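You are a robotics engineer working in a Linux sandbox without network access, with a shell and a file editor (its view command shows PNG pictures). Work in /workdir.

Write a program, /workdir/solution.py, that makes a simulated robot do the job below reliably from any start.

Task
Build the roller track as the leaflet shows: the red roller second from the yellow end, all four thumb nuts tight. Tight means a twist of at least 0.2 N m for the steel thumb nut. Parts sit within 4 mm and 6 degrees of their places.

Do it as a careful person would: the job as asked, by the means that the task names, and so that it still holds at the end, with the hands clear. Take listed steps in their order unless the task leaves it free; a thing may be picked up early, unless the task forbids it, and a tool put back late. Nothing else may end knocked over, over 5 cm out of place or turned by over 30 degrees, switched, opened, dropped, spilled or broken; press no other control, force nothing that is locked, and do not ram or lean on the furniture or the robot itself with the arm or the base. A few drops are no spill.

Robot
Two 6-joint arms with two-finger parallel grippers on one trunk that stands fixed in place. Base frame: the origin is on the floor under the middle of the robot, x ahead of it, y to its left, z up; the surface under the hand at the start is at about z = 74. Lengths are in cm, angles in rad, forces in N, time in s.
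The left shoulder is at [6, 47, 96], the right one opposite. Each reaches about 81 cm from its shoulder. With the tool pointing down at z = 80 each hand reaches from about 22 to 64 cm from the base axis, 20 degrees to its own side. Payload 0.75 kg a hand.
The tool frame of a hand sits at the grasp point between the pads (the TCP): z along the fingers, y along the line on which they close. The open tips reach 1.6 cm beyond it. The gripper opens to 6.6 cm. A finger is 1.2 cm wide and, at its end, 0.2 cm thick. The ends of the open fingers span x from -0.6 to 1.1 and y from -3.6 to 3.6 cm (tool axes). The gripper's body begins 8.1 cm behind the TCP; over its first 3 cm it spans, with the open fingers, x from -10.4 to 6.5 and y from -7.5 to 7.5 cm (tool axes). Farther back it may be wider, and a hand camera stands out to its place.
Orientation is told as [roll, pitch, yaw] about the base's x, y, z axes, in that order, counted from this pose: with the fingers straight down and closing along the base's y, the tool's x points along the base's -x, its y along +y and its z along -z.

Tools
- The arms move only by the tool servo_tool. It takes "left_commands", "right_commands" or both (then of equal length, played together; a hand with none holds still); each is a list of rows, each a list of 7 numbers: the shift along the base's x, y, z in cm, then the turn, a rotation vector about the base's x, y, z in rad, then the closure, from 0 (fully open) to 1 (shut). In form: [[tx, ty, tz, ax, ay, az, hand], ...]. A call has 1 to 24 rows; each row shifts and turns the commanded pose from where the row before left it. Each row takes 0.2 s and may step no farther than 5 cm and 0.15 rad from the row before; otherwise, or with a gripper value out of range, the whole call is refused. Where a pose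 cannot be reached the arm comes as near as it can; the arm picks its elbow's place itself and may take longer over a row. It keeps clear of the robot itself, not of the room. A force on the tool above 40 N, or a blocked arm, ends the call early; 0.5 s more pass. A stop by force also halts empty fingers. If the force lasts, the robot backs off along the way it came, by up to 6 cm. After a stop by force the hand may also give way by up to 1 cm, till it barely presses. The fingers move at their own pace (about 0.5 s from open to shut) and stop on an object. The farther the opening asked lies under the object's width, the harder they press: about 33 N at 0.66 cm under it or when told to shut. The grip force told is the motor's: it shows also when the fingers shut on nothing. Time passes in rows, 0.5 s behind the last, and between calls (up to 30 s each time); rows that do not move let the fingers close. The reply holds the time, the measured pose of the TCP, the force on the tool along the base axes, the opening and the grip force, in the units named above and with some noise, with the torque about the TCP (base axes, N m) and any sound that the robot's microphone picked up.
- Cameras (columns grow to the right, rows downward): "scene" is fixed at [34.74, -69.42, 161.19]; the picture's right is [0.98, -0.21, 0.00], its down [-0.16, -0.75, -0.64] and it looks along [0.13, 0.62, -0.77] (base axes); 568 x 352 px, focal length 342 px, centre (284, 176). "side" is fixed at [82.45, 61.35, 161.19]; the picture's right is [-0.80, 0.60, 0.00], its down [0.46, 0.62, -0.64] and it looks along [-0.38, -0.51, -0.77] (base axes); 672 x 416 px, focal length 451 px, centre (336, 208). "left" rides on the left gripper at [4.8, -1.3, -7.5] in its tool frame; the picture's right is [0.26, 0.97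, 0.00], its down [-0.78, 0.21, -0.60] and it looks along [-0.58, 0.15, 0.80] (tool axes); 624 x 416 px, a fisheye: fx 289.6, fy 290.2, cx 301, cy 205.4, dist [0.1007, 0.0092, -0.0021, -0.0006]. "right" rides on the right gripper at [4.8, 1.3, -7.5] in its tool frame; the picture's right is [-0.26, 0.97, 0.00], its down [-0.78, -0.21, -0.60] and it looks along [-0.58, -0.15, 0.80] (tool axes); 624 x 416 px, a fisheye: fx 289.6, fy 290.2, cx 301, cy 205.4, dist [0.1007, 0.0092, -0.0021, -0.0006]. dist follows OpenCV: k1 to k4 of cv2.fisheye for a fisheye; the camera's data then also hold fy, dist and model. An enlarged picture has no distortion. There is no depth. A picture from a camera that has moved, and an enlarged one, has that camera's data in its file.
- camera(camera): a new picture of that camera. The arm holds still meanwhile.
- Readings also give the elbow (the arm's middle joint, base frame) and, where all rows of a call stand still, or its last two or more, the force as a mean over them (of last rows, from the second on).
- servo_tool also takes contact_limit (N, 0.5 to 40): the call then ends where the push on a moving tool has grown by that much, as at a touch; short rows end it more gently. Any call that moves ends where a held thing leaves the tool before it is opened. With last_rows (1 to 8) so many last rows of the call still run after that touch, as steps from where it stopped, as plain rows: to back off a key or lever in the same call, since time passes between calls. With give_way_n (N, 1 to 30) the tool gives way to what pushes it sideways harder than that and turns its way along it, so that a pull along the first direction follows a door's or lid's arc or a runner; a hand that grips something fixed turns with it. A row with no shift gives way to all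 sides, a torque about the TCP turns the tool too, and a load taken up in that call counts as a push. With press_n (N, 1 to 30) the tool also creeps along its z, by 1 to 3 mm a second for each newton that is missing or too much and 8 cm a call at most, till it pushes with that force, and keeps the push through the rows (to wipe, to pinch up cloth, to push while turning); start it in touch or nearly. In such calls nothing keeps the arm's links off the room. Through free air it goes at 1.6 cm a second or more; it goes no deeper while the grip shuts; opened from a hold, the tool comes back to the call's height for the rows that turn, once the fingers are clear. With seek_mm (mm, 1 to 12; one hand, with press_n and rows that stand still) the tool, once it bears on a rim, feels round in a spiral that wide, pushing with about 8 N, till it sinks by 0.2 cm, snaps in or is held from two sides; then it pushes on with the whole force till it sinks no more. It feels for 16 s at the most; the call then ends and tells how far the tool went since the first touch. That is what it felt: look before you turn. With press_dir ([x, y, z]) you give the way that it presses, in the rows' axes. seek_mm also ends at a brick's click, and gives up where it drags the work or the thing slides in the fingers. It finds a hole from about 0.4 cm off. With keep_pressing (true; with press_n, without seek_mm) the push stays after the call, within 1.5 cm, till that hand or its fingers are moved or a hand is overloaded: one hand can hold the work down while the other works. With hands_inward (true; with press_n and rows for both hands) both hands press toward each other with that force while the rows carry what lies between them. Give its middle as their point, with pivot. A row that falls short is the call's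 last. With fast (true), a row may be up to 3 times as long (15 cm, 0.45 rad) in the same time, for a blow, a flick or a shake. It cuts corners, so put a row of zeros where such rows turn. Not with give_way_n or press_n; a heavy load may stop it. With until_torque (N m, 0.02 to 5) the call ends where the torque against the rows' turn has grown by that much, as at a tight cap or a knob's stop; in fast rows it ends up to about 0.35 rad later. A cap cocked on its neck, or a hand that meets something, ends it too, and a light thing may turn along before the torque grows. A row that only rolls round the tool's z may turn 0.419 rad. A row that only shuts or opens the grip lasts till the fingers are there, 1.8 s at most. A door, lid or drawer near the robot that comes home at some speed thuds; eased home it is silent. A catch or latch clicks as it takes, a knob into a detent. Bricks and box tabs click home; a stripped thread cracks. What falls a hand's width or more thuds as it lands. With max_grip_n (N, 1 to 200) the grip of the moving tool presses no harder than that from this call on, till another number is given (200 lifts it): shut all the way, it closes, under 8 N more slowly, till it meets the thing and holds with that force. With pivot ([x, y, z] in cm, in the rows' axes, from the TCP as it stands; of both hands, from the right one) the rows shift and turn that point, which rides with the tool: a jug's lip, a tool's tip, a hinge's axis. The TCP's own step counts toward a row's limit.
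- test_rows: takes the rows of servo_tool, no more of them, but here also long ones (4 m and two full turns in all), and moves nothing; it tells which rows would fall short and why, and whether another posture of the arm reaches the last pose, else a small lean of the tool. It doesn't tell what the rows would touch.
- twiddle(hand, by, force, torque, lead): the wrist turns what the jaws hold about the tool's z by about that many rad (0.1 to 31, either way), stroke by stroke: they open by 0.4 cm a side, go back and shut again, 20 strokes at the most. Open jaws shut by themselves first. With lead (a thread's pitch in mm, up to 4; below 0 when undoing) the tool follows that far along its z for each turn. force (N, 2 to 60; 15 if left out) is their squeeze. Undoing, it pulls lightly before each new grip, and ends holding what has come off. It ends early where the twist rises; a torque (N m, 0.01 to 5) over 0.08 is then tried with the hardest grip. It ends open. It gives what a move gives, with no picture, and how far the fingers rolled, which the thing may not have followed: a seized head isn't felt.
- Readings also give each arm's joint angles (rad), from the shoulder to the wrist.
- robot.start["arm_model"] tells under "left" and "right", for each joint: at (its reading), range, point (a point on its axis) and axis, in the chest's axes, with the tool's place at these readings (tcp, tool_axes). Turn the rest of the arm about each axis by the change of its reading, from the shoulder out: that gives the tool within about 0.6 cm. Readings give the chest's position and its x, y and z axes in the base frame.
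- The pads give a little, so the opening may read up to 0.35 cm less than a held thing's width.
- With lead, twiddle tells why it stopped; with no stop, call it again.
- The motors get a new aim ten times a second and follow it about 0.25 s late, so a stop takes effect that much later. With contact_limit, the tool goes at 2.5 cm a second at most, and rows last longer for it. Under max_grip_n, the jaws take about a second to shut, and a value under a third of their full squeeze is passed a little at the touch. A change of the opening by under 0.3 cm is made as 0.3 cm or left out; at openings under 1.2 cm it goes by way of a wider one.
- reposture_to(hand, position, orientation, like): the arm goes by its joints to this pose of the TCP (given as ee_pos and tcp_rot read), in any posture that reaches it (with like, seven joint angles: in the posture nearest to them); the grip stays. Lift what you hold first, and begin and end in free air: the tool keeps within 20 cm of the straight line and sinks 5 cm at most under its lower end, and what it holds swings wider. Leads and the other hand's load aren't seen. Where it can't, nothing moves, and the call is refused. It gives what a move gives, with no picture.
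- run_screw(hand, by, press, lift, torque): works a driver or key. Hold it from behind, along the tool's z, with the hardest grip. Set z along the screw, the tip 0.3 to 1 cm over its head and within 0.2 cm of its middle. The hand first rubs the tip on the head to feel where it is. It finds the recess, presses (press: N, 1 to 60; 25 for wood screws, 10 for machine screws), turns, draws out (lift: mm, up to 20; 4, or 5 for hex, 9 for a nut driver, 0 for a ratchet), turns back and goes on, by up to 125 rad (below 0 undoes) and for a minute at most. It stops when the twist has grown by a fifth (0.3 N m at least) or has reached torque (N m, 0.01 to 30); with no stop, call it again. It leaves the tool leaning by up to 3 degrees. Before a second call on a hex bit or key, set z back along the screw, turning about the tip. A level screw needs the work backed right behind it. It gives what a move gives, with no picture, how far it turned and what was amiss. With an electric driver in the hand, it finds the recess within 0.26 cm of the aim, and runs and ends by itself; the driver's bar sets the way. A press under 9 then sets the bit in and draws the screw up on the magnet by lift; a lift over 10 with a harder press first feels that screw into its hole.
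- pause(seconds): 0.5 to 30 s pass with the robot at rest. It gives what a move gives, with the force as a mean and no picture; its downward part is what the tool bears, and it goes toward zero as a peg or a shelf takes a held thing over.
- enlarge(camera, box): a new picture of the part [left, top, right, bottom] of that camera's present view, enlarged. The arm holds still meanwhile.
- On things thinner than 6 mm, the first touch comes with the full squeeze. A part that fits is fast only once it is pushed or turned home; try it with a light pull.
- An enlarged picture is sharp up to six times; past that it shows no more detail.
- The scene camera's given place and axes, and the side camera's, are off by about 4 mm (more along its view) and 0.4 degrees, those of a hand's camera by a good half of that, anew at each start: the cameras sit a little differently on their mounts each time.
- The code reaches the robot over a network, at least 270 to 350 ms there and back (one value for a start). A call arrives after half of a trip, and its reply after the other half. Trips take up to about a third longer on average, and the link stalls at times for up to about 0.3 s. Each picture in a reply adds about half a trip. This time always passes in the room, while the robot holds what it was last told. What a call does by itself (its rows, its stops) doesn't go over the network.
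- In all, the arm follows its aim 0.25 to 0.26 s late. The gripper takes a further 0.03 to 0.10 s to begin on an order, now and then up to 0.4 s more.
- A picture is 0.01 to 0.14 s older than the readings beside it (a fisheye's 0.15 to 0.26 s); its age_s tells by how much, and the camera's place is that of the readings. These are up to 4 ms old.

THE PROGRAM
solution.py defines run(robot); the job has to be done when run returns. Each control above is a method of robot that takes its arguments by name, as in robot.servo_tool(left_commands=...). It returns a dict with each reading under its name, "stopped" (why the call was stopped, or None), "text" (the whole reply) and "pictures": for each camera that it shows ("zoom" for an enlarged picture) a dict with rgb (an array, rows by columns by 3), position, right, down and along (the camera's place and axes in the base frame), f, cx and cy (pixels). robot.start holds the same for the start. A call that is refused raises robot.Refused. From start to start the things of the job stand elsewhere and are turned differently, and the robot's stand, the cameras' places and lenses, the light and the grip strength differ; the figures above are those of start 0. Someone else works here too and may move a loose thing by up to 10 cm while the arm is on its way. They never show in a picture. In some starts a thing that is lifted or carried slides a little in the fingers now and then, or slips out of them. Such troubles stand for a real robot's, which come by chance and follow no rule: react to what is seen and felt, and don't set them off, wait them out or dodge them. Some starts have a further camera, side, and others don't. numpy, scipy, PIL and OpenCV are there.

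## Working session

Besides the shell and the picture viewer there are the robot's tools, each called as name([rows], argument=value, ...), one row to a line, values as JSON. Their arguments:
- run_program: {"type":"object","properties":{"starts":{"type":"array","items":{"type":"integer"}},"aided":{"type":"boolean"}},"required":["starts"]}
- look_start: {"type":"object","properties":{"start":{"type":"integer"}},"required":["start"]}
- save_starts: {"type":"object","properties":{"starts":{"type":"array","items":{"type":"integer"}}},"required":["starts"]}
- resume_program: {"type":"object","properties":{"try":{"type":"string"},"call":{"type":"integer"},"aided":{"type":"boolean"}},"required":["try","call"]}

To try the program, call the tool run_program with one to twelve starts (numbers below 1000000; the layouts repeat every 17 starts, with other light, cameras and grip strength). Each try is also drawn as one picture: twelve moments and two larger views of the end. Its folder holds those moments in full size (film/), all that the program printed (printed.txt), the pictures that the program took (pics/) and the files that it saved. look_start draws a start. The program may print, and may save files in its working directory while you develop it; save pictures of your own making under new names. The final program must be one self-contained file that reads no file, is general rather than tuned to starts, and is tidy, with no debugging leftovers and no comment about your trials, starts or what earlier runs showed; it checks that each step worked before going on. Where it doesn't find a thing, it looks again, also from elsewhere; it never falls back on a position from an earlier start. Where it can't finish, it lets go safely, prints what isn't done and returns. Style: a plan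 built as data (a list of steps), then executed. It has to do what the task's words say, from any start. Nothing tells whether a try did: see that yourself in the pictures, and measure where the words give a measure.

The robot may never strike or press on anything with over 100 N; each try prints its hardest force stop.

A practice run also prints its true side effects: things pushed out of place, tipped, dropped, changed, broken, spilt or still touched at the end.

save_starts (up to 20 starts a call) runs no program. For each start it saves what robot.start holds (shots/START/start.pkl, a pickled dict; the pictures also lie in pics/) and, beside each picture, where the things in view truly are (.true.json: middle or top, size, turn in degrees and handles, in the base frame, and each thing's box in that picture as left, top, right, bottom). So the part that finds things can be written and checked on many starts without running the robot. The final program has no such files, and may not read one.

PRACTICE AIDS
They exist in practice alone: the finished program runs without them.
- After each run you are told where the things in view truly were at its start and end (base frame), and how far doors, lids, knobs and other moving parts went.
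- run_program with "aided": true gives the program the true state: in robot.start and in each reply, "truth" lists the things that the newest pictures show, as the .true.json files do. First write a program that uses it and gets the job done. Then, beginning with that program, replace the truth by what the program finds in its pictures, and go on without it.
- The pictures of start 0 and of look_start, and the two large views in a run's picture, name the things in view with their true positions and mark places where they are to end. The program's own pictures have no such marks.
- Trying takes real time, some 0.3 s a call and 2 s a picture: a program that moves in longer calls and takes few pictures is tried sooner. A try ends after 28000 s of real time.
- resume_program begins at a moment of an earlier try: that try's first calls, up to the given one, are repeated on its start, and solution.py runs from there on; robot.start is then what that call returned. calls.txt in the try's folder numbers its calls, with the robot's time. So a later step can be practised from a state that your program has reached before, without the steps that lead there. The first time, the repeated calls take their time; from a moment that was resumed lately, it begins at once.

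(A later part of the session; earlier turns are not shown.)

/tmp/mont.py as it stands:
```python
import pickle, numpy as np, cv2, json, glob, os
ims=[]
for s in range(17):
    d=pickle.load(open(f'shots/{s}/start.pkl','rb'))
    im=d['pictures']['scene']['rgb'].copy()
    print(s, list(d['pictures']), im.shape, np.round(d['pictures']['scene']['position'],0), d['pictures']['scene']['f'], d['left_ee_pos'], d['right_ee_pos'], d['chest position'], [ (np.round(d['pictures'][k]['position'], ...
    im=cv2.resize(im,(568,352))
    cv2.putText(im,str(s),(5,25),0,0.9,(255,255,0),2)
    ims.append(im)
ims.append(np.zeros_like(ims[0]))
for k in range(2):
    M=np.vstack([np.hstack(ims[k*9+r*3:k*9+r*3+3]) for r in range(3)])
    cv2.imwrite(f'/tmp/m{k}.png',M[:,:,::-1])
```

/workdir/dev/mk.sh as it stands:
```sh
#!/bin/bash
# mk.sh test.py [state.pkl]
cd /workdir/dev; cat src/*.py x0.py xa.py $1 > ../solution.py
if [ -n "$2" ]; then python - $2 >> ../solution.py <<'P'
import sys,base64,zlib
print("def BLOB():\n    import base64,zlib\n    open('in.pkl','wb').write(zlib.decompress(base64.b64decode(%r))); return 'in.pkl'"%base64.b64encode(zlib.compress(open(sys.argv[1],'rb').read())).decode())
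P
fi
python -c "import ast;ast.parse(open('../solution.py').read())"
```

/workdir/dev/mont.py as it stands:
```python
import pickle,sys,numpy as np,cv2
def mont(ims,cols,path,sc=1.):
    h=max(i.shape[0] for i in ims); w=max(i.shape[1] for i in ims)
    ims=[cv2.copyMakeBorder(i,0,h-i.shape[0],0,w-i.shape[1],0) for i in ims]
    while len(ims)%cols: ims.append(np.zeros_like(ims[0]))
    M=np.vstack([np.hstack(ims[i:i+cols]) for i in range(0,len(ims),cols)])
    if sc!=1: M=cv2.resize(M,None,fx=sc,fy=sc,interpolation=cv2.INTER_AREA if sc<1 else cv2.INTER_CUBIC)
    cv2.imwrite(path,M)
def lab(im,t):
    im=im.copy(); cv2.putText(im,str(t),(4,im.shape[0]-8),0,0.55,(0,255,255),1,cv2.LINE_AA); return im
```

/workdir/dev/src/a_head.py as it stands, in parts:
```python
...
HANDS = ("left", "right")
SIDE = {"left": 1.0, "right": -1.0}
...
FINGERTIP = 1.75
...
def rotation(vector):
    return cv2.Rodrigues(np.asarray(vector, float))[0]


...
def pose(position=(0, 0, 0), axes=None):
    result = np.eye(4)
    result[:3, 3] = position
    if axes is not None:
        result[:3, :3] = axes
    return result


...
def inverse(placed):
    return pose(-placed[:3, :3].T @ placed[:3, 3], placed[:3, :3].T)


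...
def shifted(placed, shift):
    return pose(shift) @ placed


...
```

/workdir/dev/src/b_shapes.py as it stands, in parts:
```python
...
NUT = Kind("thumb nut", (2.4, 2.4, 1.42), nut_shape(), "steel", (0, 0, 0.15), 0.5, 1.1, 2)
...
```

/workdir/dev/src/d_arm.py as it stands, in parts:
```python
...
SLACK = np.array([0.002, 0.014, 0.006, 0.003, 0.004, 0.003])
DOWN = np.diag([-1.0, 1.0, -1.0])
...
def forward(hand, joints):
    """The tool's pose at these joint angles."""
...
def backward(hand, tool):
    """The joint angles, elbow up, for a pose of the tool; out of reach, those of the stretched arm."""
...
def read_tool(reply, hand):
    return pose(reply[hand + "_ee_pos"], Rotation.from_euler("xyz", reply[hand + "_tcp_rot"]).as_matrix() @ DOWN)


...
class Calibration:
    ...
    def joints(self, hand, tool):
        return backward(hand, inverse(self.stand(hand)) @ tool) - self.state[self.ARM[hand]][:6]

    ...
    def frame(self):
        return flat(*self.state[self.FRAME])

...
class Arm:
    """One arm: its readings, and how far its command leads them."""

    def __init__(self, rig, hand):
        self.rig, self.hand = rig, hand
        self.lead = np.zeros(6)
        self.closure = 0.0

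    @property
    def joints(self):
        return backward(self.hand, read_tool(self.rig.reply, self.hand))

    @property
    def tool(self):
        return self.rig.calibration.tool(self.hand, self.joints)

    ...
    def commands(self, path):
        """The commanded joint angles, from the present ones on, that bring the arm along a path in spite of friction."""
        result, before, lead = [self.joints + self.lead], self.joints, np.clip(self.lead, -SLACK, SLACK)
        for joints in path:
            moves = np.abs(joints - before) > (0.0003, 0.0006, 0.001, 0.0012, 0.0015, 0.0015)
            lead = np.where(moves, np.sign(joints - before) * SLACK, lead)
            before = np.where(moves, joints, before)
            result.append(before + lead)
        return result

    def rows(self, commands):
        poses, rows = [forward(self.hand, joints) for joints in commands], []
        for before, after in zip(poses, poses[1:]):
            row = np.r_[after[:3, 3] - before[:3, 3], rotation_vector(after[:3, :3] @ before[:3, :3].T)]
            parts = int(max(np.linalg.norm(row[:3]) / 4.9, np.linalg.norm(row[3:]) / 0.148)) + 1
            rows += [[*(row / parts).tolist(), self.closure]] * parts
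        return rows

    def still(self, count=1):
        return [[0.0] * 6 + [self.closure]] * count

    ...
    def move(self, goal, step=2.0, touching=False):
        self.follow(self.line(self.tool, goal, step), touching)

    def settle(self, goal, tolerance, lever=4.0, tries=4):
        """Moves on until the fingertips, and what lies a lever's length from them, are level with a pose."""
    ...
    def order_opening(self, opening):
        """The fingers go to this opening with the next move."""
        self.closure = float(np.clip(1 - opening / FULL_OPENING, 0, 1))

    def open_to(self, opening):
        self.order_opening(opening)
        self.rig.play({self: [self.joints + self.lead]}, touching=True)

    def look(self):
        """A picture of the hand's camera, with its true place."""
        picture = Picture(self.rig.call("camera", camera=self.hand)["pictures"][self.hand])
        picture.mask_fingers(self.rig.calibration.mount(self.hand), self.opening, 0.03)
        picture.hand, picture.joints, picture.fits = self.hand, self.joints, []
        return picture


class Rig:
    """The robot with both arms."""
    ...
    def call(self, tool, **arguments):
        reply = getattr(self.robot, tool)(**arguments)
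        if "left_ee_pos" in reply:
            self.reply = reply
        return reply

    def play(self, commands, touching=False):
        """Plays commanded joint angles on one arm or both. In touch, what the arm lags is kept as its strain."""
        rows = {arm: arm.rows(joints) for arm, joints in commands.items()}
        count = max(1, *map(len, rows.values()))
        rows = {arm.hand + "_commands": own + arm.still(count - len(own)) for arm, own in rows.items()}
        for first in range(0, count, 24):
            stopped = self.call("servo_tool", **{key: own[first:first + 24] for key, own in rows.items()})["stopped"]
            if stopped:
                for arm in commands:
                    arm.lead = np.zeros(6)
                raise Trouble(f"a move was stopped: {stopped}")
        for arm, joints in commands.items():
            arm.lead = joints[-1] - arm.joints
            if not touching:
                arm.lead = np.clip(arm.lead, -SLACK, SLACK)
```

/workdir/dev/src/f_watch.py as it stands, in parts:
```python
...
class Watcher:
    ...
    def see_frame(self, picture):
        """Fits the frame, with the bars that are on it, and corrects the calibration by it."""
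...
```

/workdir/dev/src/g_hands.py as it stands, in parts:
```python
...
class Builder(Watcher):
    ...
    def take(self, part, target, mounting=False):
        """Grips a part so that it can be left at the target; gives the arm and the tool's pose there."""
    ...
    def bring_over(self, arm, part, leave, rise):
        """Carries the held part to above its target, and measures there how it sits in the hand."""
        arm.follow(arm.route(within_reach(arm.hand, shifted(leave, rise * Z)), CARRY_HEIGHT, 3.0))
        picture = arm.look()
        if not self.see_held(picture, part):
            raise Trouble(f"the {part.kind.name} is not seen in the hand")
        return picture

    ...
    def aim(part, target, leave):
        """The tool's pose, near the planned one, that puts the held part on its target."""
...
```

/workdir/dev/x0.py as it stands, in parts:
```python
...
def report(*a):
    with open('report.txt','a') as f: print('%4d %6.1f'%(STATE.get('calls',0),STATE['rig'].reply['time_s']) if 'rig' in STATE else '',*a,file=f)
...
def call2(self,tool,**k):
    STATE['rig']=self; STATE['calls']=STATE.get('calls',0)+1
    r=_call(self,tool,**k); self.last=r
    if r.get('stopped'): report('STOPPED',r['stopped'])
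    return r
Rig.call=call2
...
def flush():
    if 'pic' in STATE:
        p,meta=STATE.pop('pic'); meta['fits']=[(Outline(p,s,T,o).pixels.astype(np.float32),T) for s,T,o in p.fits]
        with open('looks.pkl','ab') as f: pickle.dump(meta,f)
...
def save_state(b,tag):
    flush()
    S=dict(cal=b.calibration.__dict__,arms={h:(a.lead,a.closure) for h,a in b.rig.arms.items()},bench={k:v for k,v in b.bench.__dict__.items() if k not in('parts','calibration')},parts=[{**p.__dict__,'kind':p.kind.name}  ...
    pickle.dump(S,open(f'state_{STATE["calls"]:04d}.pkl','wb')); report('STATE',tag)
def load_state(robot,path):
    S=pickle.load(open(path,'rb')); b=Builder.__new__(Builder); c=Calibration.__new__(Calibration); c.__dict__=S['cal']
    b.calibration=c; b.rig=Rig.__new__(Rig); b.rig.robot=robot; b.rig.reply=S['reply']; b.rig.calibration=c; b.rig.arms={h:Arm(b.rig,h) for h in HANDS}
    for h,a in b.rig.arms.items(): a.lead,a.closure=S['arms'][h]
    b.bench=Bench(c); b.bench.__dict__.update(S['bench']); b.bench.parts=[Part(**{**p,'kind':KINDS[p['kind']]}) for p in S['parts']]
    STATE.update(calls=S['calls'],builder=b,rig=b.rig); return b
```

```bash
cd /workdir/dev; cat ../runs/013_start105/report.txt | cut -c1-200 | grep -v "^left_\|^chest"
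```

```text
 left [ 962.6  548.6 1078.3    2.1 1530.8  958.4]
   1    0.9 roll 0.0 [ 0.1  1.  -1.3 -0.5 -2.4] j6 0.96 [ 0.5 -0.6 -0.1] [4.7, -7.1, 3.3] None
   2    2.8 roll -1.6 [  5.8  18.5 -37.8 -20.4  43.5] j6 2.60 [0.7 1.  2.1] [-6.7, 11.9, -2.7] None
   3    4.5 roll 1.3 [  6.1  18.7 -11.1 -11.1  10.1] j6 1.31 [-0.4 -0.9 -6.1] [7.6, -12.5, 2.2] None
   4    6.2 roll 1.3 [-2.8 16.8 -4.7 13.9  9.7] j6 -0.00 [-1.6 -0.1 -7. ] [-0.1, -0.9, -2.5] None
   5    7.9 roll 1.3 [ -5.8  20.5 -40.6  20.5  51.7] j6 -1.30 [-1.8  0.5  2. ] [-6.4, 8.7, -1.6] None
   6    9.6 roll 1.3 [  2.6  31.4 -58.8  -9.9  69. ] j6 -2.59 [0.  1.2 1.9] [-4.9, 7.1, -1.1] None
   7   13.2 roll -5.2 [  7.3  18.4 -28.7 -23.2  35.1] j6 2.60 [ 0.4  1.1 -0.6] [0.1, 1.1, -0.7] None
   8   16.9 roll 5.2 [ -0.   32.3 -60.3  -7.3  70.2] j6 -2.59 [0.7 1.6 1.9] [-6.6, 9.9, -2.5] None
   9   19.3 roll -2.6 [ -7.9  27.  -17.9  20.4  15.1] j6 -0.01 [ 0.5 -0.9 -8.2] [8.7, -12.1, 1.5] None
  10   20.6 STOPPED stopped in row 1 (left hand): the force on the tool changed by as much as was asked; the commanded pose now lies on the row's line, as far along as the tool got
  10   20.6 stopped in row 1 (left hand): the force on the tool changed by as much as was asked; the commanded pose now lies on the row's line, as far along as the tool got
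  11   21.7 roll 0.0 [ -0.5  -1.   25.3  -0.  -21.2] j6 -0.01 [-0.6  1.3 -7. ] [8.9, -12.6, 1.0] None
  12   23.9 roll -2.6 [  9.9  32.4 -66.1 -18.6  80.5] j6 2.60 [-2.1  0.8  3.6] [-7.9, 11.3, -3.1] None
  13   25.7 roll 1.3 [ 11.6  29.  -28.4 -33.6  33.3] j6 1.32 [ 0.4  0.9 -6.1] [10.1, -14.5, 1.6] None
  14   27.4 roll 1.3 [  5.4   1.4  17.6  -6.2 -16.4] j6 0.01 [-1.6 -0.3 -6. ] [4.6, -7.8, 0.0] None
  15   29.2 roll 1.3 [-9.3 -0.4 -3.  27.3 16.3] j6 -1.30 [-2.1  1.6  1.4] [-6.7, 9.1, -3.7] None
  16   31.0 roll 1.3 [ -9.6  28.9 -60.3  18.5  78. ] j6 -2.60 [-0.5  2.7  3.8] [-8.0, 11.6, -2.9] None
  17   34.7 roll -5.2 [  7.9  32.  -65.9 -15.5  82.8] j6 2.60 [-2.1  1.4  3.8] [-7.3, 11.8, -3.2] None
  18   38.5 roll 5.2 [-10.5  29.  -60.6  21.9  78.5] j6 -2.60 [-0.7  2.6  3.9] [-5.2, 9.3, -2.3] None
  19   40.8 roll -2.6 [ -0.9   1.2  16.7   0.3 -15.1] j6 -0.00 [-0.1  0.8 -5.6] [6.8, -9.3, 0.3] None
  19   40.8 right [ 707.9  121.4 1465.1    0.9 1570.1  702.9]
  20   41.9 roll 0.0 [0. 0. 0. 0. 0.] j6 0.70 [0. 0. 0.] [0.1, -0.2, -0.2] None
  21   44.7 roll -3.3 [-0.1  0.2  0.1  0.2  3.9] j6 -2.60 [-0.6 -0.5 -0.1] [-1.0, -1.2, 0.1] None
  22   46.3 roll 1.3 [-0.6  0.2 -0.2  0.2  4.4] j6 -1.31 [-0.5 -0.7  0. ] [-2.8, -1.6, 0.2] None
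  23   48.0 roll 1.3 [-1.8  0.3 -0.7  3.9  4.5] j6 -0.01 [-0.6 -0.4  0.1] [0.3, 0.4, -0.2] None
  24   49.8 roll 1.3 [-0.6 -0.2 -1.1 -0.9  0.9] j6 1.29 [ 0.3 -0.3  0.4] [-0.6, 0.4, -0.9] None
  25   51.5 roll 1.3 [ 0.5  1.6 -3.4 -2.5  6.9] j6 2.60 [-0.2 -0.6  0.4] [-4.8, -3.9, -3.6] None
  26   55.2 roll -5.2 [ 0.6  0.6 -1.7 -2.1  3.3] j6 -2.59 [-0.1 -0.3  0.3] [-1.5, -0.9, 0.0] None
  27   58.9 roll 5.2 [ 1.2  1.2 -2.5 -1.   3.9] j6 2.60 [-0.3  0.1  0.3] [-4.1, -3.4, -2.0] None
  28   61.2 roll -2.6 [ 0.9 -0.4 -0.2 -2.8 -0.4] j6 0.00 [ 0.2 -0.1  0.2] [3.5, 3.4, 2.6] None
  29   62.5 STOPPED stopped in row 1 (right hand): the force on the tool changed by as much as was asked; the commanded pose now lies on the row's line, as far along as the tool got
  29   62.5 stopped in row 1 (right hand): the force on the tool changed by as much as was asked; the commanded pose now lies on the row's line, as far along as the tool got
  30   63.6 roll 0.0 [ 0.  -1.4  2.1 -0.  -2.7] j6 0.00 [ 0.   0.  -0.1] [0.3, -0.2, 1.3] None
  31   65.9 roll -2.6 [ -4.3  21.1 -28.4   6.8  44.7] j6 -2.60 [-0.8 -1.1  0.4] [-3.6, -3.3, -1.8] None
  32   67.5 roll 1.3 [ -7.2  21.8 -28.7  17.4  29.4] j6 -1.32 [1.  1.7 0.1] [5.1, 5.3, 4.6] None
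  33   69.3 roll 1.3 [-4.5 12.5 -1.8  6.8 -3.7] j6 -0.01 [ 1.9  1.1 -4.4] [5.8, 4.9, 0.9] None
  34   71.0 roll 1.3 [  5.6  11.5  -2.5 -15.1   9.7] j6 1.30 [ 0.2 -0.9 -3.7] [-2.1, -2.0, -4.5] None
  35   72.8 roll 1.3 [  8.9  18.2 -23.  -16.1  37.5] j6 2.60 [-1.1 -0.6 -0.1] [-8.0, -6.1, -4.0] None
  36   76.4 roll -5.2 [ -3.5  22.  -27.7   6.7  43. ] j6 -2.60 [-0.8 -0.7 -0.2] [-4.7, -3.9, -1.7] None
  37   80.1 roll 5.2 [  6.3  18.3 -21.8 -16.   35.3] j6 2.60 [-0.3 -1.2 -0.5] [-7.9, -6.6, -5.2] None
  38   82.4 roll -2.6 [ 0.1 16.8 -7.1  2.1 -0.7] j6 0.00 [ 2.   2.3 -4.5] [7.3, 6.7, 2.9] None
  39   87.2 STOPPED the jaws are shut, and hold nothing
  39   87.2 time_s: 87.2
right_ee_pos: [35.94, -21.32, 104.26]
right_tcp_rot: [0.002, 0.025, 0.709]
right_wrist_force: [5.2, 5.4, 1.0]
right_mean force: [5.94, 5.27, 0.98]
right_ft_torque: [0.07, -0.09, -0.01]
right_grip_width: 0.0
right_gripper_force: 1.2
right_joint angles: [0.709, 0.136, 0.0, 1.459, 0.002, 1.573, 0.0]
right_elbow: [13.62, -40.51, 124.91]
fingers rolled: 0.0
strokes: 0
stopped: the jaws are shut, and hold nothing
```

```bash
cd /workdir/dev; cat > x5.py <<'E'
def run(robot):
    rig=Rig(robot)
    for h in HANDS:
      a=rig.arms[h]; sg=-SIDE[h]
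      for pos,rot in (((35,30*SIDE[h],100),(0.1,-0.2,0.3)),((45,15*SIDE[h],95),(0,0,-0.5)),((45,15*SIDE[h],95.5),(0,0,-0.5))):
        r=rig.call('reposture_to',hand=h,position=list(pos),orientation=list(rot),like=rig.reply[h+'_joint angles'])
        T=pose(pos,Rotation.from_euler('xyz',rot).as_matrix()@DOWN); ax=T[:3,2]
        report(' | '.join(l for l in r['text'].split('\n') if not l.startswith(('left_','right_','chest','time'))),'cmd-q',(backward(h,T)-a.joints)*1000)
        q0=a.joints; T0=read_tool(rig.reply,h)
        def roll(ang):
            n=int(abs(ang)/.4)+1
            r=rig.call('servo_tool',**{h+'_commands':[[0,0,0,*(ax*ang/n).tolist(),0]]*n})
            report('roll %.1f'%ang,(a.joints-q0)[:5]*1000,'j6 %.2f'%a.joints[5],10*(read_tool(r,h)-T0)[:3,3],r[h+'_wrist_force'],r['stopped'])
        roll(-2.6-sg*q0[5]); roll(2.6); roll(2.6); roll(-2.6+sg*q0[5])
      r=rig.call('servo_tool',**{h+'_commands':[[0,0,0,*(ax*.4).tolist(),0]]*4},until_torque=0.02); report(r['stopped'])
E
./mk.sh x5.py
```

```text
(no output)
```

run_program(starts=[109], aided=true)

```text
start 109: the program ran to its end; ended at 68 s after 32 calls; force stops 0; side effects: none; picture: runs/014_start109/film.png
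truly, at the start (base frame, cm): track frame middle [54.1, 12.1, 78.0], turned -94.0 degrees; plain roller middle [62.2, 57.2, 75.5], turned -75.0 degrees; plain roller middle [49.4, 40.6, 76.1], turned -84.0 degrees; plain roller middle [58.4, -16.2, 76.1], turned -84.0 degrees; plain roller middle [59.0, -22.2, 76.1], turned -84.0 degrees; brake roller middle [49.9, 34.6, 76.1], turned -84.0 degrees; plain roller middle [59.5, -28.1, 76.1], turned -84.0 degrees; guide rail middle [27.6, 11.1, 75.1], turned -91.0 degrees; guide rail middle [37.2, 8.5, 75.1], turned -96.0 degrees; end stop middle [37.7, 37.5, 76.3], turned -4.0 degrees; entry block middle [29.5, 36.8, 75.3], turned -21.0 degrees; steel thumb nut middle [29.7, -21.6, 74.7], turned 176.0 degrees; steel thumb nut middle [36.2, -35.4, 74.7], turned 63.0 degrees; steel thumb nut middle [26.9, -12.1, 74.7], turned 78.0 degrees; steel thumb nut middle [35.2, -26.1, 74.7], turned 59.0 degrees; roller rest middle [59.0, -22.2, 74.5], turned -84.0 degrees
truly, at the end (base frame, cm): track frame middle [54.1, 12.1, 78.0], turned -94.0 degrees; plain roller middle [62.2, 57.2, 75.5], turned -75.0 degrees; plain roller middle [49.4, 40.6, 76.1], turned -84.0 degrees; plain roller middle [58.4, -16.2, 76.1], turned -84.0 degrees; plain roller middle [59.0, -22.2, 76.1], turned -84.0 degrees; brake roller middle [49.9, 34.6, 76.1], turned -84.0 degrees; plain roller middle [59.5, -28.1, 76.1], turned -84.0 degrees; guide rail middle [27.6, 11.1, 75.1], turned -91.0 degrees; guide rail middle [37.2, 8.5, 75.1], turned -96.0 degrees; end stop middle [37.7, 37.5, 76.3], turned -4.0 degrees; entry block middle [29.5, 36.8, 75.3], turned -21.0 degrees; steel thumb nut middle [29.7, -21.6, 74.7], turned 176.0 degrees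; steel thumb nut middle [36.2, -35.4, 74.7], turned 63.0 degrees; steel thumb nut middle [26.9, -12.1, 74.7], turned 78.0 degrees; steel thumb nut middle [35.2, -26.1, 74.7], turned 59.0 degrees; roller rest middle [59.0, -22.2, 74.5], turned -84.0 degrees
```

```bash
cd /workdir/dev; cat ../runs/014_start109/report.txt | cut -c1-240 | grep -v "^left_\|^chest"
```

```text
   1    1.7  cmd-q [  0.4 -20.9  -0.4 -10.   -1.6   8.6]
   2    3.4 roll -1.6 [ 0.7 -0.3  3.1 -7.3 -0.5] j6 2.60 [ 0.2  1.3 -0.5] [2.4, -2.7, -1.7] None
   3    5.7 roll 2.6 [ 0.3 -1.5  3.7 -6.7 -0.9] j6 0.01 [ 0.1  1.4 -0.3] [4.9, -3.2, 0.2] None
   4    7.9 roll 2.6 [ 0.2 -1.8  3.5 -8.1 -0.1] j6 -2.58 [ 0.2  1.7 -0.1] [5.3, -3.9, 0.6] None
   5   10.8 roll -3.6 [  1.3  -2.8   6.4 -10.1  -0.6] j6 1.02 [-0.3  2.1 -0.5] [2.7, -2.4, -1.5] None
   6   12.7  cmd-q [  2.1  -7.1 -12.    3.   -2.8  -1.2]
   7   15.2 roll -2.4 [-0.4  4.2 -6.2  3.4 -3.3] j6 2.59 [ 1.3 -1.7 -0.3] [0.0, 0.7, 0.1] None
   8   17.4 roll 2.6 [ 1.3  4.1 -2.4  3.2 -4.7] j6 0.01 [ 0.3 -1.9 -1.4] [-3.3, 2.4, 0.2] None
   9   19.7 roll 2.6 [ 1.1  4.5 -3.3  4.2 -3.9] j6 -2.59 [ 0.3 -2.  -1.3] [2.4, -1.7, 2.3] None
  10   21.9 roll -2.8 [ 0.8  4.3 -6.   4.7  0.8] j6 0.18 [ 0.1 -1.8 -0.4] [-6.6, 5.3, -0.5] None
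  11   23.0  cmd-q [  0.9 -14.5  -7.7  -1.4  -1.9   5.1]
  12   25.3 roll -2.4 [ 0.1  2.1 -0.6 -1.2 -4.6] j6 2.60 [ 0.9 -0.5 -0.9] [6.0, -4.5, 1.7] None
  13   27.5 roll 2.6 [-0.7  0.  -4.2  0.8 -4. ] j6 0.01 [ 1.5 -1.   1.2] [3.4, -2.6, 2.1] None
  14   29.7 roll 2.6 [-0.2  1.4 -3.1 -2.6 -1.7] j6 -2.59 [ 1.2 -0.2  0.2] [-4.4, 2.9, -0.4] None
  15   32.0 roll -2.8 [ 0.6 -0.1  0.9 -0.8  0.4] j6 0.18 [-0.3  0.1 -0.2] [-2.0, 0.8, 0.0] None
  16   34.3 None
  17   36.0  cmd-q [ -5.  -23.6   3.2   4.6  -9.4  -6.5]
  18   38.2 roll -2.8 [-5.9 -5.   6.3  5.3 -8.5] j6 -2.61 [ 0.4 -1.   0. ] [4.6, 2.6, -0.2] None
  19   40.4 roll 2.6 [-6.6 -5.7  8.1  5.4 -7.7] j6 -0.02 [-0.1 -1.5 -0.4] [1.3, 0.4, -2.2] None
  20   42.6 roll 2.6 [ -5.9  -7.2  10.2   3.3 -10.4] j6 2.59 [-0.1 -1.7 -0.5] [5.6, 3.3, 0.2] None
  21   44.9 roll -2.4 [-5.8 -7.6  9.9  2.1 -7.3] j6 0.16 [-0.5 -2.1 -0.4] [3.1, 0.5, -2.2] None
  22   46.9  cmd-q [  1.5  -4.7 -18.1  -3.1   6.4   5. ]
  23   49.7 roll -3.8 [ -0.2   8.2 -12.2  -2.8   5.2] j6 -2.59 [ 1.8  0.6 -0.5] [0.0, 0.4, 2.1] None
  24   52.0 roll 2.6 [-0.2  7.4 -9.6 -3.   2.8] j6 0.00 [ 1.7  0.5 -0.9] [-1.9, -1.9, -0.7] None
  25   54.1 roll 2.6 [ 0.5  7.5 -9.4 -4.1  4.7] j6 2.60 [ 1.3  0.3 -1. ] [-0.5, -0.4, 0.2] None
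  26   55.8 roll -1.4 [  1.    7.7 -10.1  -5.4   5.5] j6 1.19 [ 1.3  0.3 -0.9] [-2.6, -2.0, -0.9] None
  27   56.9  cmd-q [  1.3 -15.3  -9.8   0.5  -0.5  -4.7]
  28   59.7 roll -3.8 [-0.4  0.1  0.1 -0.5 -4.2] j6 -2.60 [ 0.8  0.3 -0.1] [3.7, 3.3, 0.7] None
  29   61.9 roll 2.6 [ 0.7 -0.4  1.4 -1.7 -1.6] j6 -0.01 [ 0.   0.  -0.2] [-0.6, -1.0, 0.4] None
  30   64.2 roll 2.6 [ 0.4 -0.3  0.8 -0.4 -2. ] j6 2.58 [ 0.1  0.2 -0.1] [0.2, 0.4, -0.9] None
  31   65.8 roll -1.4 [ 0.3 -0.9  1.8  1.2 -3.7] j6 1.20 [ 0.   0.5 -0.1] [3.3, 3.6, 1.2] None
  32   68.0 None
```

```bash
cd /workdir/dev; python - <<'E'
import re
s=open('src/d_arm.py').read()
s=s.replace('''    """One arm: its readings, and how far its command leads them."""

    def __init__(self, rig, hand):
        self.rig, self.hand = rig, hand
        self.lead = np.zeros(6)
        self.closure = 0.0
''','''    """One arm: its readings, its commanded joint angles, and how far these lead the readings against friction."""

    def __init__(self, rig, hand):
        self.rig, self.hand = rig, hand
        self.command, self.lead = self.joints, np.zeros(6)
        self.closure = 0.0
''')
s=s.replace('''        """The commanded joint angles, from the present ones on, that bring the arm along a path in spite of friction."""
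        result, before, lead = [self.joints + self.lead], self.joints, np.clip(self.lead, -SLACK, SLACK)''','''        """The joint angles with their leads, from the present ones on, that bring the arm along a path."""
        result, before, lead = [self.joints + self.lead], self.joints, np.clip(self.lead, -SLACK, SLACK)''')
s=s.replace('''        poses, rows = [forward(self.hand, joints) for joints in commands], []''','''        poses, rows = [forward(self.hand, self.command + joints - commands[0]) for joints in commands], []''')
s=s.replace('''    def look(self):''','''    def fix_command(self):
        """Commands the present pose afresh, so that it is known exactly. The hand must be in free air."""
        tool = forward(self.hand, self.command)
        self.rig.call("reposture_to", hand=self.hand, position=tool[:3, 3].tolist(),
                      orientation=Rotation.from_matrix(tool[:3, :3] @ DOWN).as_euler("xyz").tolist(),
                      like=list(self.rig.reply[self.hand + "_joint angles"]))

    def roll(self, angle, step=0.4, **stop):
        """Sets the fingers as ordered, then turns the wrist alone to an angle that grows clockwise."""
        turn = angle + SIDE[self.hand] * self.command[5]
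        count = int(abs(turn) / step) + 1
        row = [0.0, 0.0, 0.0, *(forward(self.hand, self.command)[:3, 2] * turn / count).tolist(), self.closure]
        stopped = self.rig.call("servo_tool", **{self.hand + "_commands": self.still() + [row] * count}, **stop)["stopped"]
        self.command[5], self.lead[5] = -SIDE[self.hand] * angle, 0
        if stopped:
            self.command, self.lead = self.joints, np.zeros(6)
        return stopped

    def look(self):''')
s=s.replace('''                    arm.lead = np.zeros(6)
                raise''','''                    arm.command, arm.lead = arm.joints, np.zeros(6)
                raise''')
s=s.replace('''            arm.lead = joints[-1] - arm.joints
''','''            arm.command, arm.lead = arm.command + joints[-1] - joints[0], joints[-1] - arm.joints
''')
open('src/d_arm.py','w').write(s)
s=open('x0.py').read()
s=s.replace("arms={h:(a.lead,a.closure) for","arms={h:(a.lead,a.closure,a.command) for").replace("a.lead,a.closure=S['arms'][h]","a.lead,a.closure,a.command=(*S['arms'][h],a.command)[:3]")
s=s.replace("""    if r.get('stopped'): report('STOPPED',r['stopped'])
""","""    extra=[l for l in r['text'].split('\\n') if l and not l.startswith(('left_','right_','chest','time','left joints allow','right joints allow'))]
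    if extra and tool not in('camera','enlarge'): report('NOTE',' | '.join(extra))
""")
open('x0.py','w').write(s)
E
cat > x4.py <<'E'
def tr(b,arm,tag):
    p=arm.look(); T=b.rig.last['truth']; n=STATE['nut']; s=(b.calibration.frame()@n.seat)[:3,3]
    c=[t for t in T if 'nut' in t['name'] and np.linalg.norm(np.array(t['centre'][:2])-s[:2])<4]
    report('  ',tag,[(t['centre'],t['yaw'],t['tilt'],t['foot_top_z']) for t in c],'tool',10*(arm.tool[:3,3]-s),'j6 %.2f open %.2f'%(arm.joints[5],arm.opening))
def say(b,h): r=b.rig.reply; report('     ',r[h+'_wrist_force'],r[h+'_ft_torque'],r[h+'_gripper_force'],'j6',r[h+'_joint angles'][-1])
def run(robot):
    b=load_state(robot,BLOB())
    nuts=[p for p in b.bench.parts if p.kind is NUT]
    for i,step in ((3,0.4),(2,0.25)):
        n=STATE['nut']=nuts[i]
        arm,leave=b.take(n,b.calibration.frame()@n.seat,True); h=arm.hand
        b.see_frame(b.bring_over(arm,n,leave,3.1)); arm.fix_command()
        seat=b.calibration.frame()@n.seat
        goal=b.aim(n,seat,leave)
        above=shifted(goal,1.55*Z); arm.move(above); arm.settle(above,0.1,1,6)
        tr(b,arm,'above')
        arm.move(shifted(goal,0.3*Z),0.5,touching=True); tr(b,arm,'pressed'); n.held=None; n.mounted=True
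        for k in range(12):
            arm.order_opening(3.5); arm.roll(-2.7); say(b,h)
            g=pose(seat[:3,3]+(0.45-0.71+FINGERTIP)*Z,arm.tool[:3,:3]); g=pose(g[:3,3],rotation(np.cross(g[:3,2],-Z))@g[:3,:3])
            report('      back',10*(arm.tool-g)[:3,3]); arm.settle(g,0.15,1,3); report('      set',10*(arm.tool-g)[:3,3])
            arm.order_opening(0); st=arm.roll(2.7,step,until_torque=0.3); say(b,h); tr(b,arm,'turned')
            if st:
                b.rig.call('pause',seconds=0.5); say(b,h)
                a=-SIDE[h]*arm.joints[5]; arm.order_opening(3.5); arm.roll(a-1); arm.order_opening(0); arm.roll(a-1); say(b,h); tr(b,arm,'regrip')
                for j in range(1,9): st=arm.roll(a-1+.06*j); say(b,h)
                tr(b,arm,'more'); break
        arm.open_to(3.5); arm.move(shifted(arm.tool,4*Z)); tr(b,arm,'left')
    flush()
E
./mk.sh x4.py ../runs/010_start105/state_0378.pkl
```

```text
(no output)
```

resume_program(try="010_start105", call=378, aided=true)

```text
start 105: the program ran to its end; ended at 863 s after 122 calls; force stops 0; side effects: none; picture: runs/015_start105/film.png
truly, at the start (base frame, cm): track frame middle [52.4, 2.9, 78.0], turned 87.0 degrees; plain roller middle [55.9, 44.2, 75.5], turned -98.0 degrees; plain roller middle [49.2, 30.8, 76.1], turned -91.0 degrees; plain roller middle [55.4, -23.2, 76.1], turned -108.0 degrees; plain roller middle [53.5, -28.9, 76.1], turned -108.0 degrees; brake roller middle [49.1, 24.8, 76.1], turned -91.0 degrees; plain roller middle [51.7, -34.6, 76.1], turned -108.0 degrees; guide rail middle [27.5, 1.9, 75.1], turned -91.0 degrees; guide rail middle [34.4, 2.6, 75.1], turned -86.0 degrees; end stop middle [36.0, 27.5, 76.3], turned -8.0 degrees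; entry block middle [28.8, 33.5, 75.3], turned 15.0 degrees; steel thumb nut middle [38.3, -27.4, 74.7], turned 64.0 degrees; steel thumb nut middle [31.0, -37.4, 74.7], turned -32.0 degrees; steel thumb nut middle [32.2, -21.1, 74.7], turned 178.0 degrees; steel thumb nut middle [53.3, -43.8, 74.7], turned -54.0 degrees; roller rest middle [53.5, -28.9, 74.5], turned -108.0 degrees
truly, at the end (base frame, cm): track frame middle [36.4, -0.2, 78.0], turned 89.0 degrees; plain roller middle [36.4, 12.3, 78.2], turned -91.0 degrees; plain roller middle [36.5, 2.3, 78.2], turned -90.0 degrees; plain roller middle [36.4, -2.7, 78.2], turned -91.0 degrees; plain roller middle [36.1, -7.7, 78.2], turned -91.0 degrees; brake roller middle [36.5, 7.3, 78.2], turned -90.0 degrees; plain roller middle [36.2, -12.7, 78.2], turned -91.0 degrees; guide rail middle [45.0, -0.2, 79.9], turned -90.0 degrees; guide rail middle [27.7, -0.1, 79.9], turned -91.0 degrees; end stop middle [36.5, 15.6, 79.3], turned 89.0 degrees; entry block middle [36.2, -16.0, 78.3], turned -91.0 degrees; steel thumb nut middle [29.9, 27.2, 74.7], turned 120.0 degrees; steel thumb nut middle [31.0, -37.4, 74.7], turned -32.0 degrees; steel thumb nut middle [35.1, 10.5, 74.7], turned 56.0 degrees; steel thumb nut middle [45.0, -10.3, 81.7], turned -22.0 degrees; roller rest middle [49.2, 30.8, 74.5], turned -91.0 degrees
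```

```bash
cd /workdir/dev; cat ../runs/015_start105/report.txt | cut -c1-230
```

```text
 381  667.1   part thumb nut q 0.88 n 78 [ 1.6  1.5  0.9 -0.7 -0.7 -0. ]
 388  674.7   held thumb nut q 0.62 n 47 [ 0.5  0.6 -0.7 -0.5 -3.  -0.3] [-0.1  0.1  1.2]
 390  680.6   held thumb nut q 0.77 n 47 [ 0.6  0.  -0.4 -0.2 -0.1 -0. ] [-0.   0.1  1.2]
 390  680.6   frame right q 0.74 n 105 [-0.1 -0.1  0.5  0.1 -0.   4.2]
 393  683.6    above [([45.2, -10.1, 82.9], 0.0, 0, [82.2, 83.7])] tool [ 0.4 -0.3 25.8] j6 -0.22 open 2.39
 395  685.9    pressed [([45.2, -10.1, 82.4], -2.0, 13, [81.3, 83.5])] tool [ 1.3  1.  19.1] j6 -0.22 open 2.39
 396  689.1       [-4.0, -4.0, 1.9] [0.07, 0.01, 0.01] 0.1 j6 -2.691
 396  689.1       back [-0.5 -1.4 -5.2]
 399  692.4       set [-0.2  0.8  0.9]
 400  696.5       [-1.7, -1.7, 2.4] [-0.18, -0.02, 0.01] 27.0 j6 2.69
 401  696.5    turned [([45.1, -10.3, 82.3], 49.0, 0, [81.5, 83.0])] tool [ 0.1 -0.3 14.4] j6 2.69 open 2.38
 402  701.2       [-4.1, -4.0, 0.2] [0.08, -0.17, 0.03] 0.1 j6 -2.693
 402  701.2       back [-1.4 -1.9 -3.3]
 403  702.3       set [-0.8  0.3  2.3]
 404  706.4       [-0.8, -0.7, -4.3] [-0.05, 0.1, 0.01] 26.8 j6 2.688
 405  706.4    turned [([45.1, -10.3, 82.2], 101.0, 0, [81.4, 82.9])] tool [ 0.  -0.3 17.2] j6 2.69 open 2.39
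 406  711.0       [0.8, -0.2, -2.8] [0.05, -0.16, 0.05] 0.0 j6 -2.695
 406  711.0       back [1.4 3.6 8. ]
 409  714.4       set [ 0.  -1.4 -1.3]
 410  718.5       [-11.4, -10.6, 0.6] [0.05, -0.01, 0.04] 26.4 j6 2.691
 411  718.5    turned [([45.1, -10.3, 82.1], 150.0, 0, [81.3, 82.8])] tool [ 0.5 -0.2 13.6] j6 2.69 open 2.32
 412  723.3       [2.6, 2.5, 0.8] [-0.08, 0.17, 0.01] 0.1 j6 -2.693
 412  723.3       back [ 2.7  1.1 -1.1]
 415  726.6       set [0.  0.8 0.2]
 416  730.7       [-5.6, -7.9, 0.1] [0.09, -0.09, -0.04] 27.0 j6 2.691
 417  730.7    turned [([45.1, -10.3, 82.0], -154.0, 0, [81.3, 82.8])] tool [ 0.4  0.3 14.3] j6 2.69 open 2.32
 418  735.3       [-2.7, -3.0, 0.5] [-0.12, -0.09, 0.02] 0.1 j6 -2.698
 418  735.3       back [-1.   1.9 -0.8]
 419  736.4       set [-0.5 -0.6 -1. ]
 420  740.5       [-4.2, -3.7, 0.0] [0.15, -0.08, 0.05] 27.2 j6 2.688
 421  740.5    turned [([45.1, -10.3, 81.9], -102.0, 0, [81.2, 82.7])] tool [ 0.  -1.  13.3] j6 2.69 open 2.38
 422  745.0       [-3.0, -1.8, -0.7] [0.07, -0.02, 0.0] 0.1 j6 -2.697
 422  745.0       back [ 0.2 -1.7 -2. ]
 425  748.3       set [-0.9 -0.9 -1.3]
 426  752.5       [2.9, 1.9, 4.4] [-0.01, -0.01, 0.02] 26.6 j6 2.686
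 427  752.5    turned [([45.1, -10.3, 81.8], -51.0, 0, [81.1, 82.6])] tool [-0.4 -2.2 11.9] j6 2.69 open 2.39
 428  757.0       [-4.9, -3.9, -0.1] [0.07, -0.08, -0.01] 0.0 j6 -2.695
 428  757.0       back [-2.7 -2.7 -4.8]
 431  760.4       set [2.7 1.6 3. ]
 432  764.4       [-0.7, -1.1, 1.4] [0.01, 0.32, 0.05] 27.3 j6 2.683
 433  764.4    turned [([45.1, -10.3, 81.7], 2.0, 0, [81.0, 82.5])] tool [ 0.4  1.3 15.1] j6 2.68 open 2.32
 434  769.1       [4.4, 4.8, 1.5] [-0.12, 0.07, 0.01] 0.0 j6 -2.698
 434  769.1       back [ 2.2 -1.7 -2.7]
 437  772.5       set [ 0.1 -0.2  4.2]
 438  775.3 NOTE stopped in row 5 (right hand): the held thing left the tool; the commanded pose is now the measured one
 438  775.3       [5.2, 4.1, 1.1] [-0.1, 0.17, -0.01] 19.7 j6 -1.286
 439  775.3    turned [([45.1, -10.3, 81.7], -22.0, 0, [81.0, 82.5])] tool [ 11.1 -12.3  18.2] j6 -1.29 open 0.00
 440  777.3       [3.9, 3.2, 0.4] [-0.06, 0.16, 0.01] 19.6 j6 -1.286
 442  780.6       [-9.1, -8.7, 0.8] [0.05, -0.21, 0.02] 19.7 j6 -2.302
 443  780.6    regrip [([45.0, -10.3, 81.7], -22.0, 0, [81.0, 82.5])] tool [ 11.6 -12.9  21.7] j6 -2.30 open 0.00
 444  782.5       [-5.7, -5.4, 1.8] [-0.06, -0.08, 0.05] 19.9 j6 -2.25
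 445  783.8       [-4.8, -3.9, 2.4] [-0.14, 0.03, 0.05] 19.9 j6 -2.19
 446  785.1       [-5.1, -4.0, 0.4] [0.17, -0.1, -0.02] 20.0 j6 -2.121
 447  786.4       [4.0, 3.3, 0.1] [-0.12, 0.17, 0.03] 19.6 j6 -2.063
 448  787.6       [-0.4, 0.4, 0.2] [0.01, -0.17, 0.06] 19.4 j6 -2.004
 449  789.0       [7.1, 6.9, 0.4] [-0.11, 0.21, -0.01] 19.7 j6 -1.939
 450  790.3       [-3.8, -3.2, 0.2] [-0.05, 0.08, 0.03] 19.6 j6 -1.881
 451  791.6       [-3.1, -3.0, -0.7] [0.03, 0.04, 0.0] 19.6 j6 -1.826
 452  791.6    more [([45.0, -10.3, 81.7], -22.0, 0, [81.0, 82.5])] tool [ 10.6 -13.2  17.5] j6 -1.82 open 0.00
 455  795.2    left [([45.0, -10.3, 81.7], -22.0, 0, [81.0, 82.5])] tool [ 11.2 -12.8  53.5] j6 -1.81 open 3.49
 458  804.7   part thumb nut q 0.96 n 78 [-0.7  0.4 -0.1 -0.8  0.   0. ]
 465  812.8   held thumb nut q 0.98 n 47 [-0.1  0.2  0.  -0.5  3.2 -0. ] [-0.1  0.   1.4]
 467  817.1   held thumb nut q 0.89 n 47 [-0.1 -0.   0.   0.2  4.8  0. ] [-0.1  0.   1.4]
 467  817.1   frame left q 0.67 n 367 [-0.8 -0.6  0.3 -2.   1.7 -4.2]
 476  827.1    above [([28.3, 9.2, 82.8], 179.0, 6, [81.9, 83.7])] tool [ 0.8 -0.6 31.9] j6 0.02 open 2.11
 478  829.5    pressed [([28.5, 8.9, 82.2], -171.0, 50, [80.4, 83.9])] tool [ 3.4 -5.3 27.4] j6 0.02 open 2.00
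 479  833.6       [-0.4, 1.3, 1.2] [-0.14, -0.07, 0.03] 0.1 j6 2.688
 479  833.6       back [-1.6  0.9 -2.2]
 482  836.9       set [ 1.5 -0.   0.8]
 483  842.4 NOTE stopped in row 22 (left hand): the held thing left the tool; the commanded pose is now the measured one
 483  842.4       [-0.6, 2.6, -0.3] [-0.07, -0.11, -0.05] 21.0 j6 -2.019
 484  842.4    turned [] tool [ 4.6  2.1 16.2] j6 -2.02 open 0.00
 485  844.4       [-1.0, 1.3, -0.5] [-0.06, -0.12, -0.06] 20.5 j6 -2.018
 487  847.8       [-3.4, 4.8, -0.2] [-0.17, -0.18, -0.07] 21.5 j6 -0.998
 488  847.8    regrip [] tool [ 4.8  2.7 16.6] j6 -1.00 open 0.00
 489  849.7       [-0.9, 0.1, -0.2] [-0.07, 0.05, 0.03] 21.3 j6 -1.051
 490  851.0       [0.0, 0.2, 0.6] [-0.02, -0.09, -0.02] 21.4 j6 -1.112
 491  852.3       [-2.9, 4.2, -1.0] [-0.19, -0.17, -0.02] 20.9 j6 -1.175
 492  853.6       [-0.5, 1.0, 0.0] [-0.04, -0.09, -0.05] 21.1 j6 -1.239
 493  854.9       [-0.6, 0.9, 0.0] [-0.06, -0.12, -0.04] 21.3 j6 -1.299
 494  856.2       [-0.4, 1.2, -0.3] [-0.06, -0.12, -0.06] 21.1 j6 -1.358
 495  857.4       [-1.9, 0.8, 0.0] [-0.08, -0.1, -0.04] 21.2 j6 -1.421
 496  859.0       [0.4, 1.9, 0.3] [-0.1, 0.0, 0.0] 20.3 j6 -1.478
 497  859.0    more [] tool [ 4.3  2.1 16.6] j6 -1.48 open 0.00
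 500  862.6    left [] tool [ 3.8  1.8 54.3] j6 -1.49 open 3.49
```

```bash
cd /workdir/dev; python v.py 015_start105:395r,433r,439r,467,476r,478r 3 1.4 "(160,40,460,260)"
```

```text
(no output)
```

View /tmp/v.png

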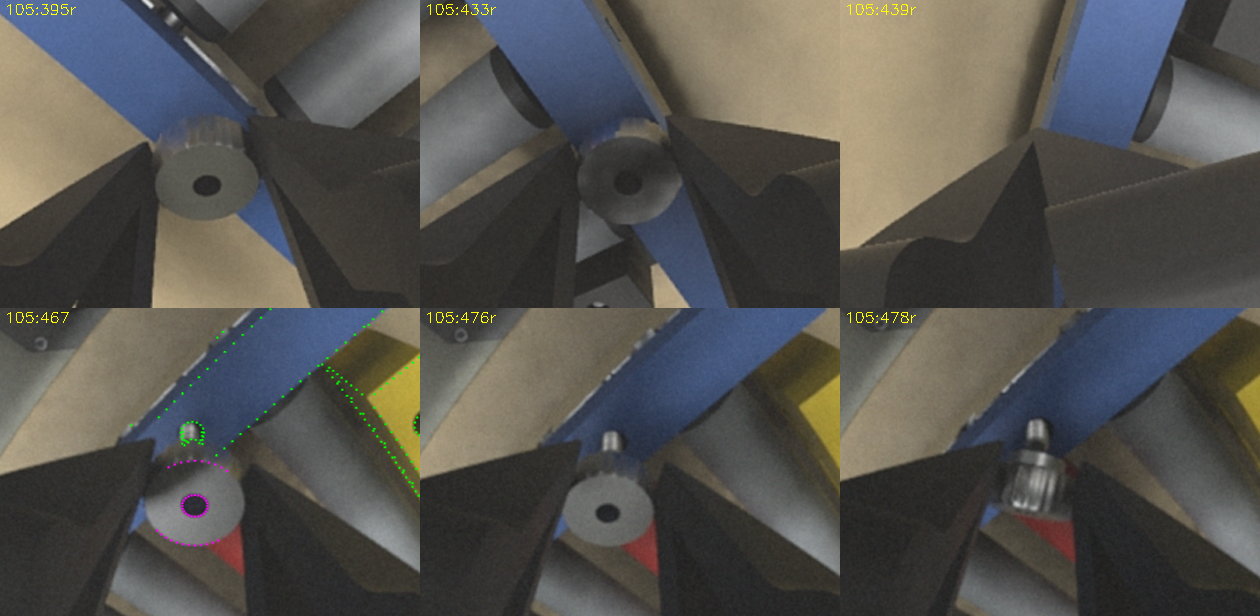

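```bash
cd /workdir/dev; sed -n 467,478p ../runs/015_start105/calls.txt | tr '\n' ';'; cat > x4.py <<'E'
def tr(b,arm,tag):
    p=arm.look(); T=b.rig.last['truth']; n=STATE['nut']; s=(b.calibration.frame()@n.seat)[:3,3]
    c=[t for t in T if 'nut' in t['name'] and np.linalg.norm(np.array(t['centre'][:2])-s[:2])<4]
    report('  ',tag,[(t['centre'],t['yaw'],t['tilt']) for t in c],'j6 %.2f open %.2f'%(arm.joints[5],arm.opening))
def say(b,h): 
    r=b.rig.reply; a=b.rig.arms[h]; s=b.calibration.frame()@STATE['nut'].seat
    report('     ',r[h+'_wrist_force'],r[h+'_ft_torque'],r[h+'_gripper_force'],r[h+'_grip_width'],'j6 %.3f lag %.3f'%(a.joints[5],a.command[5]-a.joints[5]),'nut in tool',10*(inverse(a.tool)@s)[:3,3])
def run(robot):
    b=load_state(robot,BLOB()); h='right'; arm=b.rig.arms[h]
    n=STATE['nut']=[p for p in b.bench.parts if p.kind is NUT][3]; n.mounted=True
    b.rig.call('pause',seconds=0.5); arm.command=arm.joints; arm.lead[:]=0
    arm.open_to(3.5); arm.move(shifted(arm.tool,4*Z)); arm.fix_command(); arm.roll(-0.5); b.see_frame(arm.look()); seat=b.calibration.frame()@n.seat
    g=pose(seat[:3,3]+(0.3-0.71+FINGERTIP)*Z,arm.tool[:3,:3]); g=pose(g[:3,3],rotation(np.cross(g[:3,2],-Z))@g[:3,:3])
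    arm.move(g); arm.settle(g,0.12,1,4); arm.open_to(0); say(b,h); tr(b,arm,'grip')
    a=arm.command[5]
    for j in range(1,19):
        st=arm.roll(a+.05*j); say(b,h)
        if j%3==0: tr(b,arm,'')
        if st: break
    arm.open_to(3.5); arm.move(shifted(arm.tool,4*Z)); arm.fix_command(); arm.roll(-0.5); arm.move(g); arm.settle(g,0.12,1,4); say(b,h)
    b.rig.call('twiddle',hand=h,by=2,lead=1,torque=0.25); say(b,h); tr(b,arm,'twiddled')
    flush()
E
./mk.sh x4.py ../runs/010_start105/state_0378.pkl
```

```text
467 817.5 s camera;468 819.2 s reposture_to;469 820.3 s servo_tool;470 821.4 s servo_tool;471 822.5 s servo_tool;472 823.6 s servo_tool;473 824.8 s servo_tool;474 825.9 s servo_tool;475 827.1 s servo_tool;476 827.4 s camera;477 829.5 s servo_tool;478 829.9 s camera;
```

resume_program(try="015_start105", call=433, aided=true)

```text
start 105: the program ran to its end; ended at 825 s after 43 calls; force stops 0; side effects: none; picture: runs/016_start105/film.png
truly, at the start (base frame, cm): track frame middle [52.4, 2.9, 78.0], turned 87.0 degrees; plain roller middle [55.9, 44.2, 75.5], turned -98.0 degrees; plain roller middle [49.2, 30.8, 76.1], turned -91.0 degrees; plain roller middle [55.4, -23.2, 76.1], turned -108.0 degrees; plain roller middle [53.5, -28.9, 76.1], turned -108.0 degrees; brake roller middle [49.1, 24.8, 76.1], turned -91.0 degrees; plain roller middle [51.7, -34.6, 76.1], turned -108.0 degrees; guide rail middle [27.5, 1.9, 75.1], turned -91.0 degrees; guide rail middle [34.4, 2.6, 75.1], turned -86.0 degrees; end stop middle [36.0, 27.5, 76.3], turned -8.0 degrees; entry block middle [28.8, 33.5, 75.3], turned 15.0 degrees; steel thumb nut middle [38.3, -27.4, 74.7], turned 64.0 degrees; steel thumb nut middle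 [31.0, -37.4, 74.7], turned -32.0 degrees; steel thumb nut middle [32.2, -21.1, 74.7], turned 178.0 degrees; steel thumb nut middle [53.3, -43.8, 74.7], turned -54.0 degrees; roller rest middle [53.5, -28.9, 74.5], turned -108.0 degrees
truly, at the end (base frame, cm): track frame middle [36.4, -0.2, 78.0], turned 90.0 degrees; plain roller middle [36.4, 12.3, 78.2], turned -90.0 degrees; plain roller middle [36.6, 2.2, 78.2], turned -90.0 degrees; plain roller middle [36.5, -2.7, 78.2], turned -90.0 degrees; plain roller middle [36.2, -7.7, 78.2], turned -90.0 degrees; brake roller middle [36.6, 7.3, 78.2], turned -90.0 degrees; plain roller middle [36.3, -12.7, 78.2], turned -90.0 degrees; guide rail middle [45.1, -0.2, 79.9], turned -90.0 degrees; guide rail middle [27.7, -0.1, 79.9], turned -91.0 degrees; end stop middle [36.5, 15.6, 79.3], turned 90.0 degrees; entry block middle [36.3, -16.1, 78.3], turned -91.0 degrees; steel thumb nut middle [31.0, -37.4, 74.7], turned -32.0 degrees; steel thumb nut middle [28.6, 20.9, 74.7], turned 176.0 degrees; steel thumb nut middle [45.1, -10.3, 81.7], turned -25.0 degrees; roller rest middle [53.5, -28.9, 74.5], turned -108.0 degrees; leaflet middle [78.6, -12.0, 87.3], turned -97.0 degrees
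```

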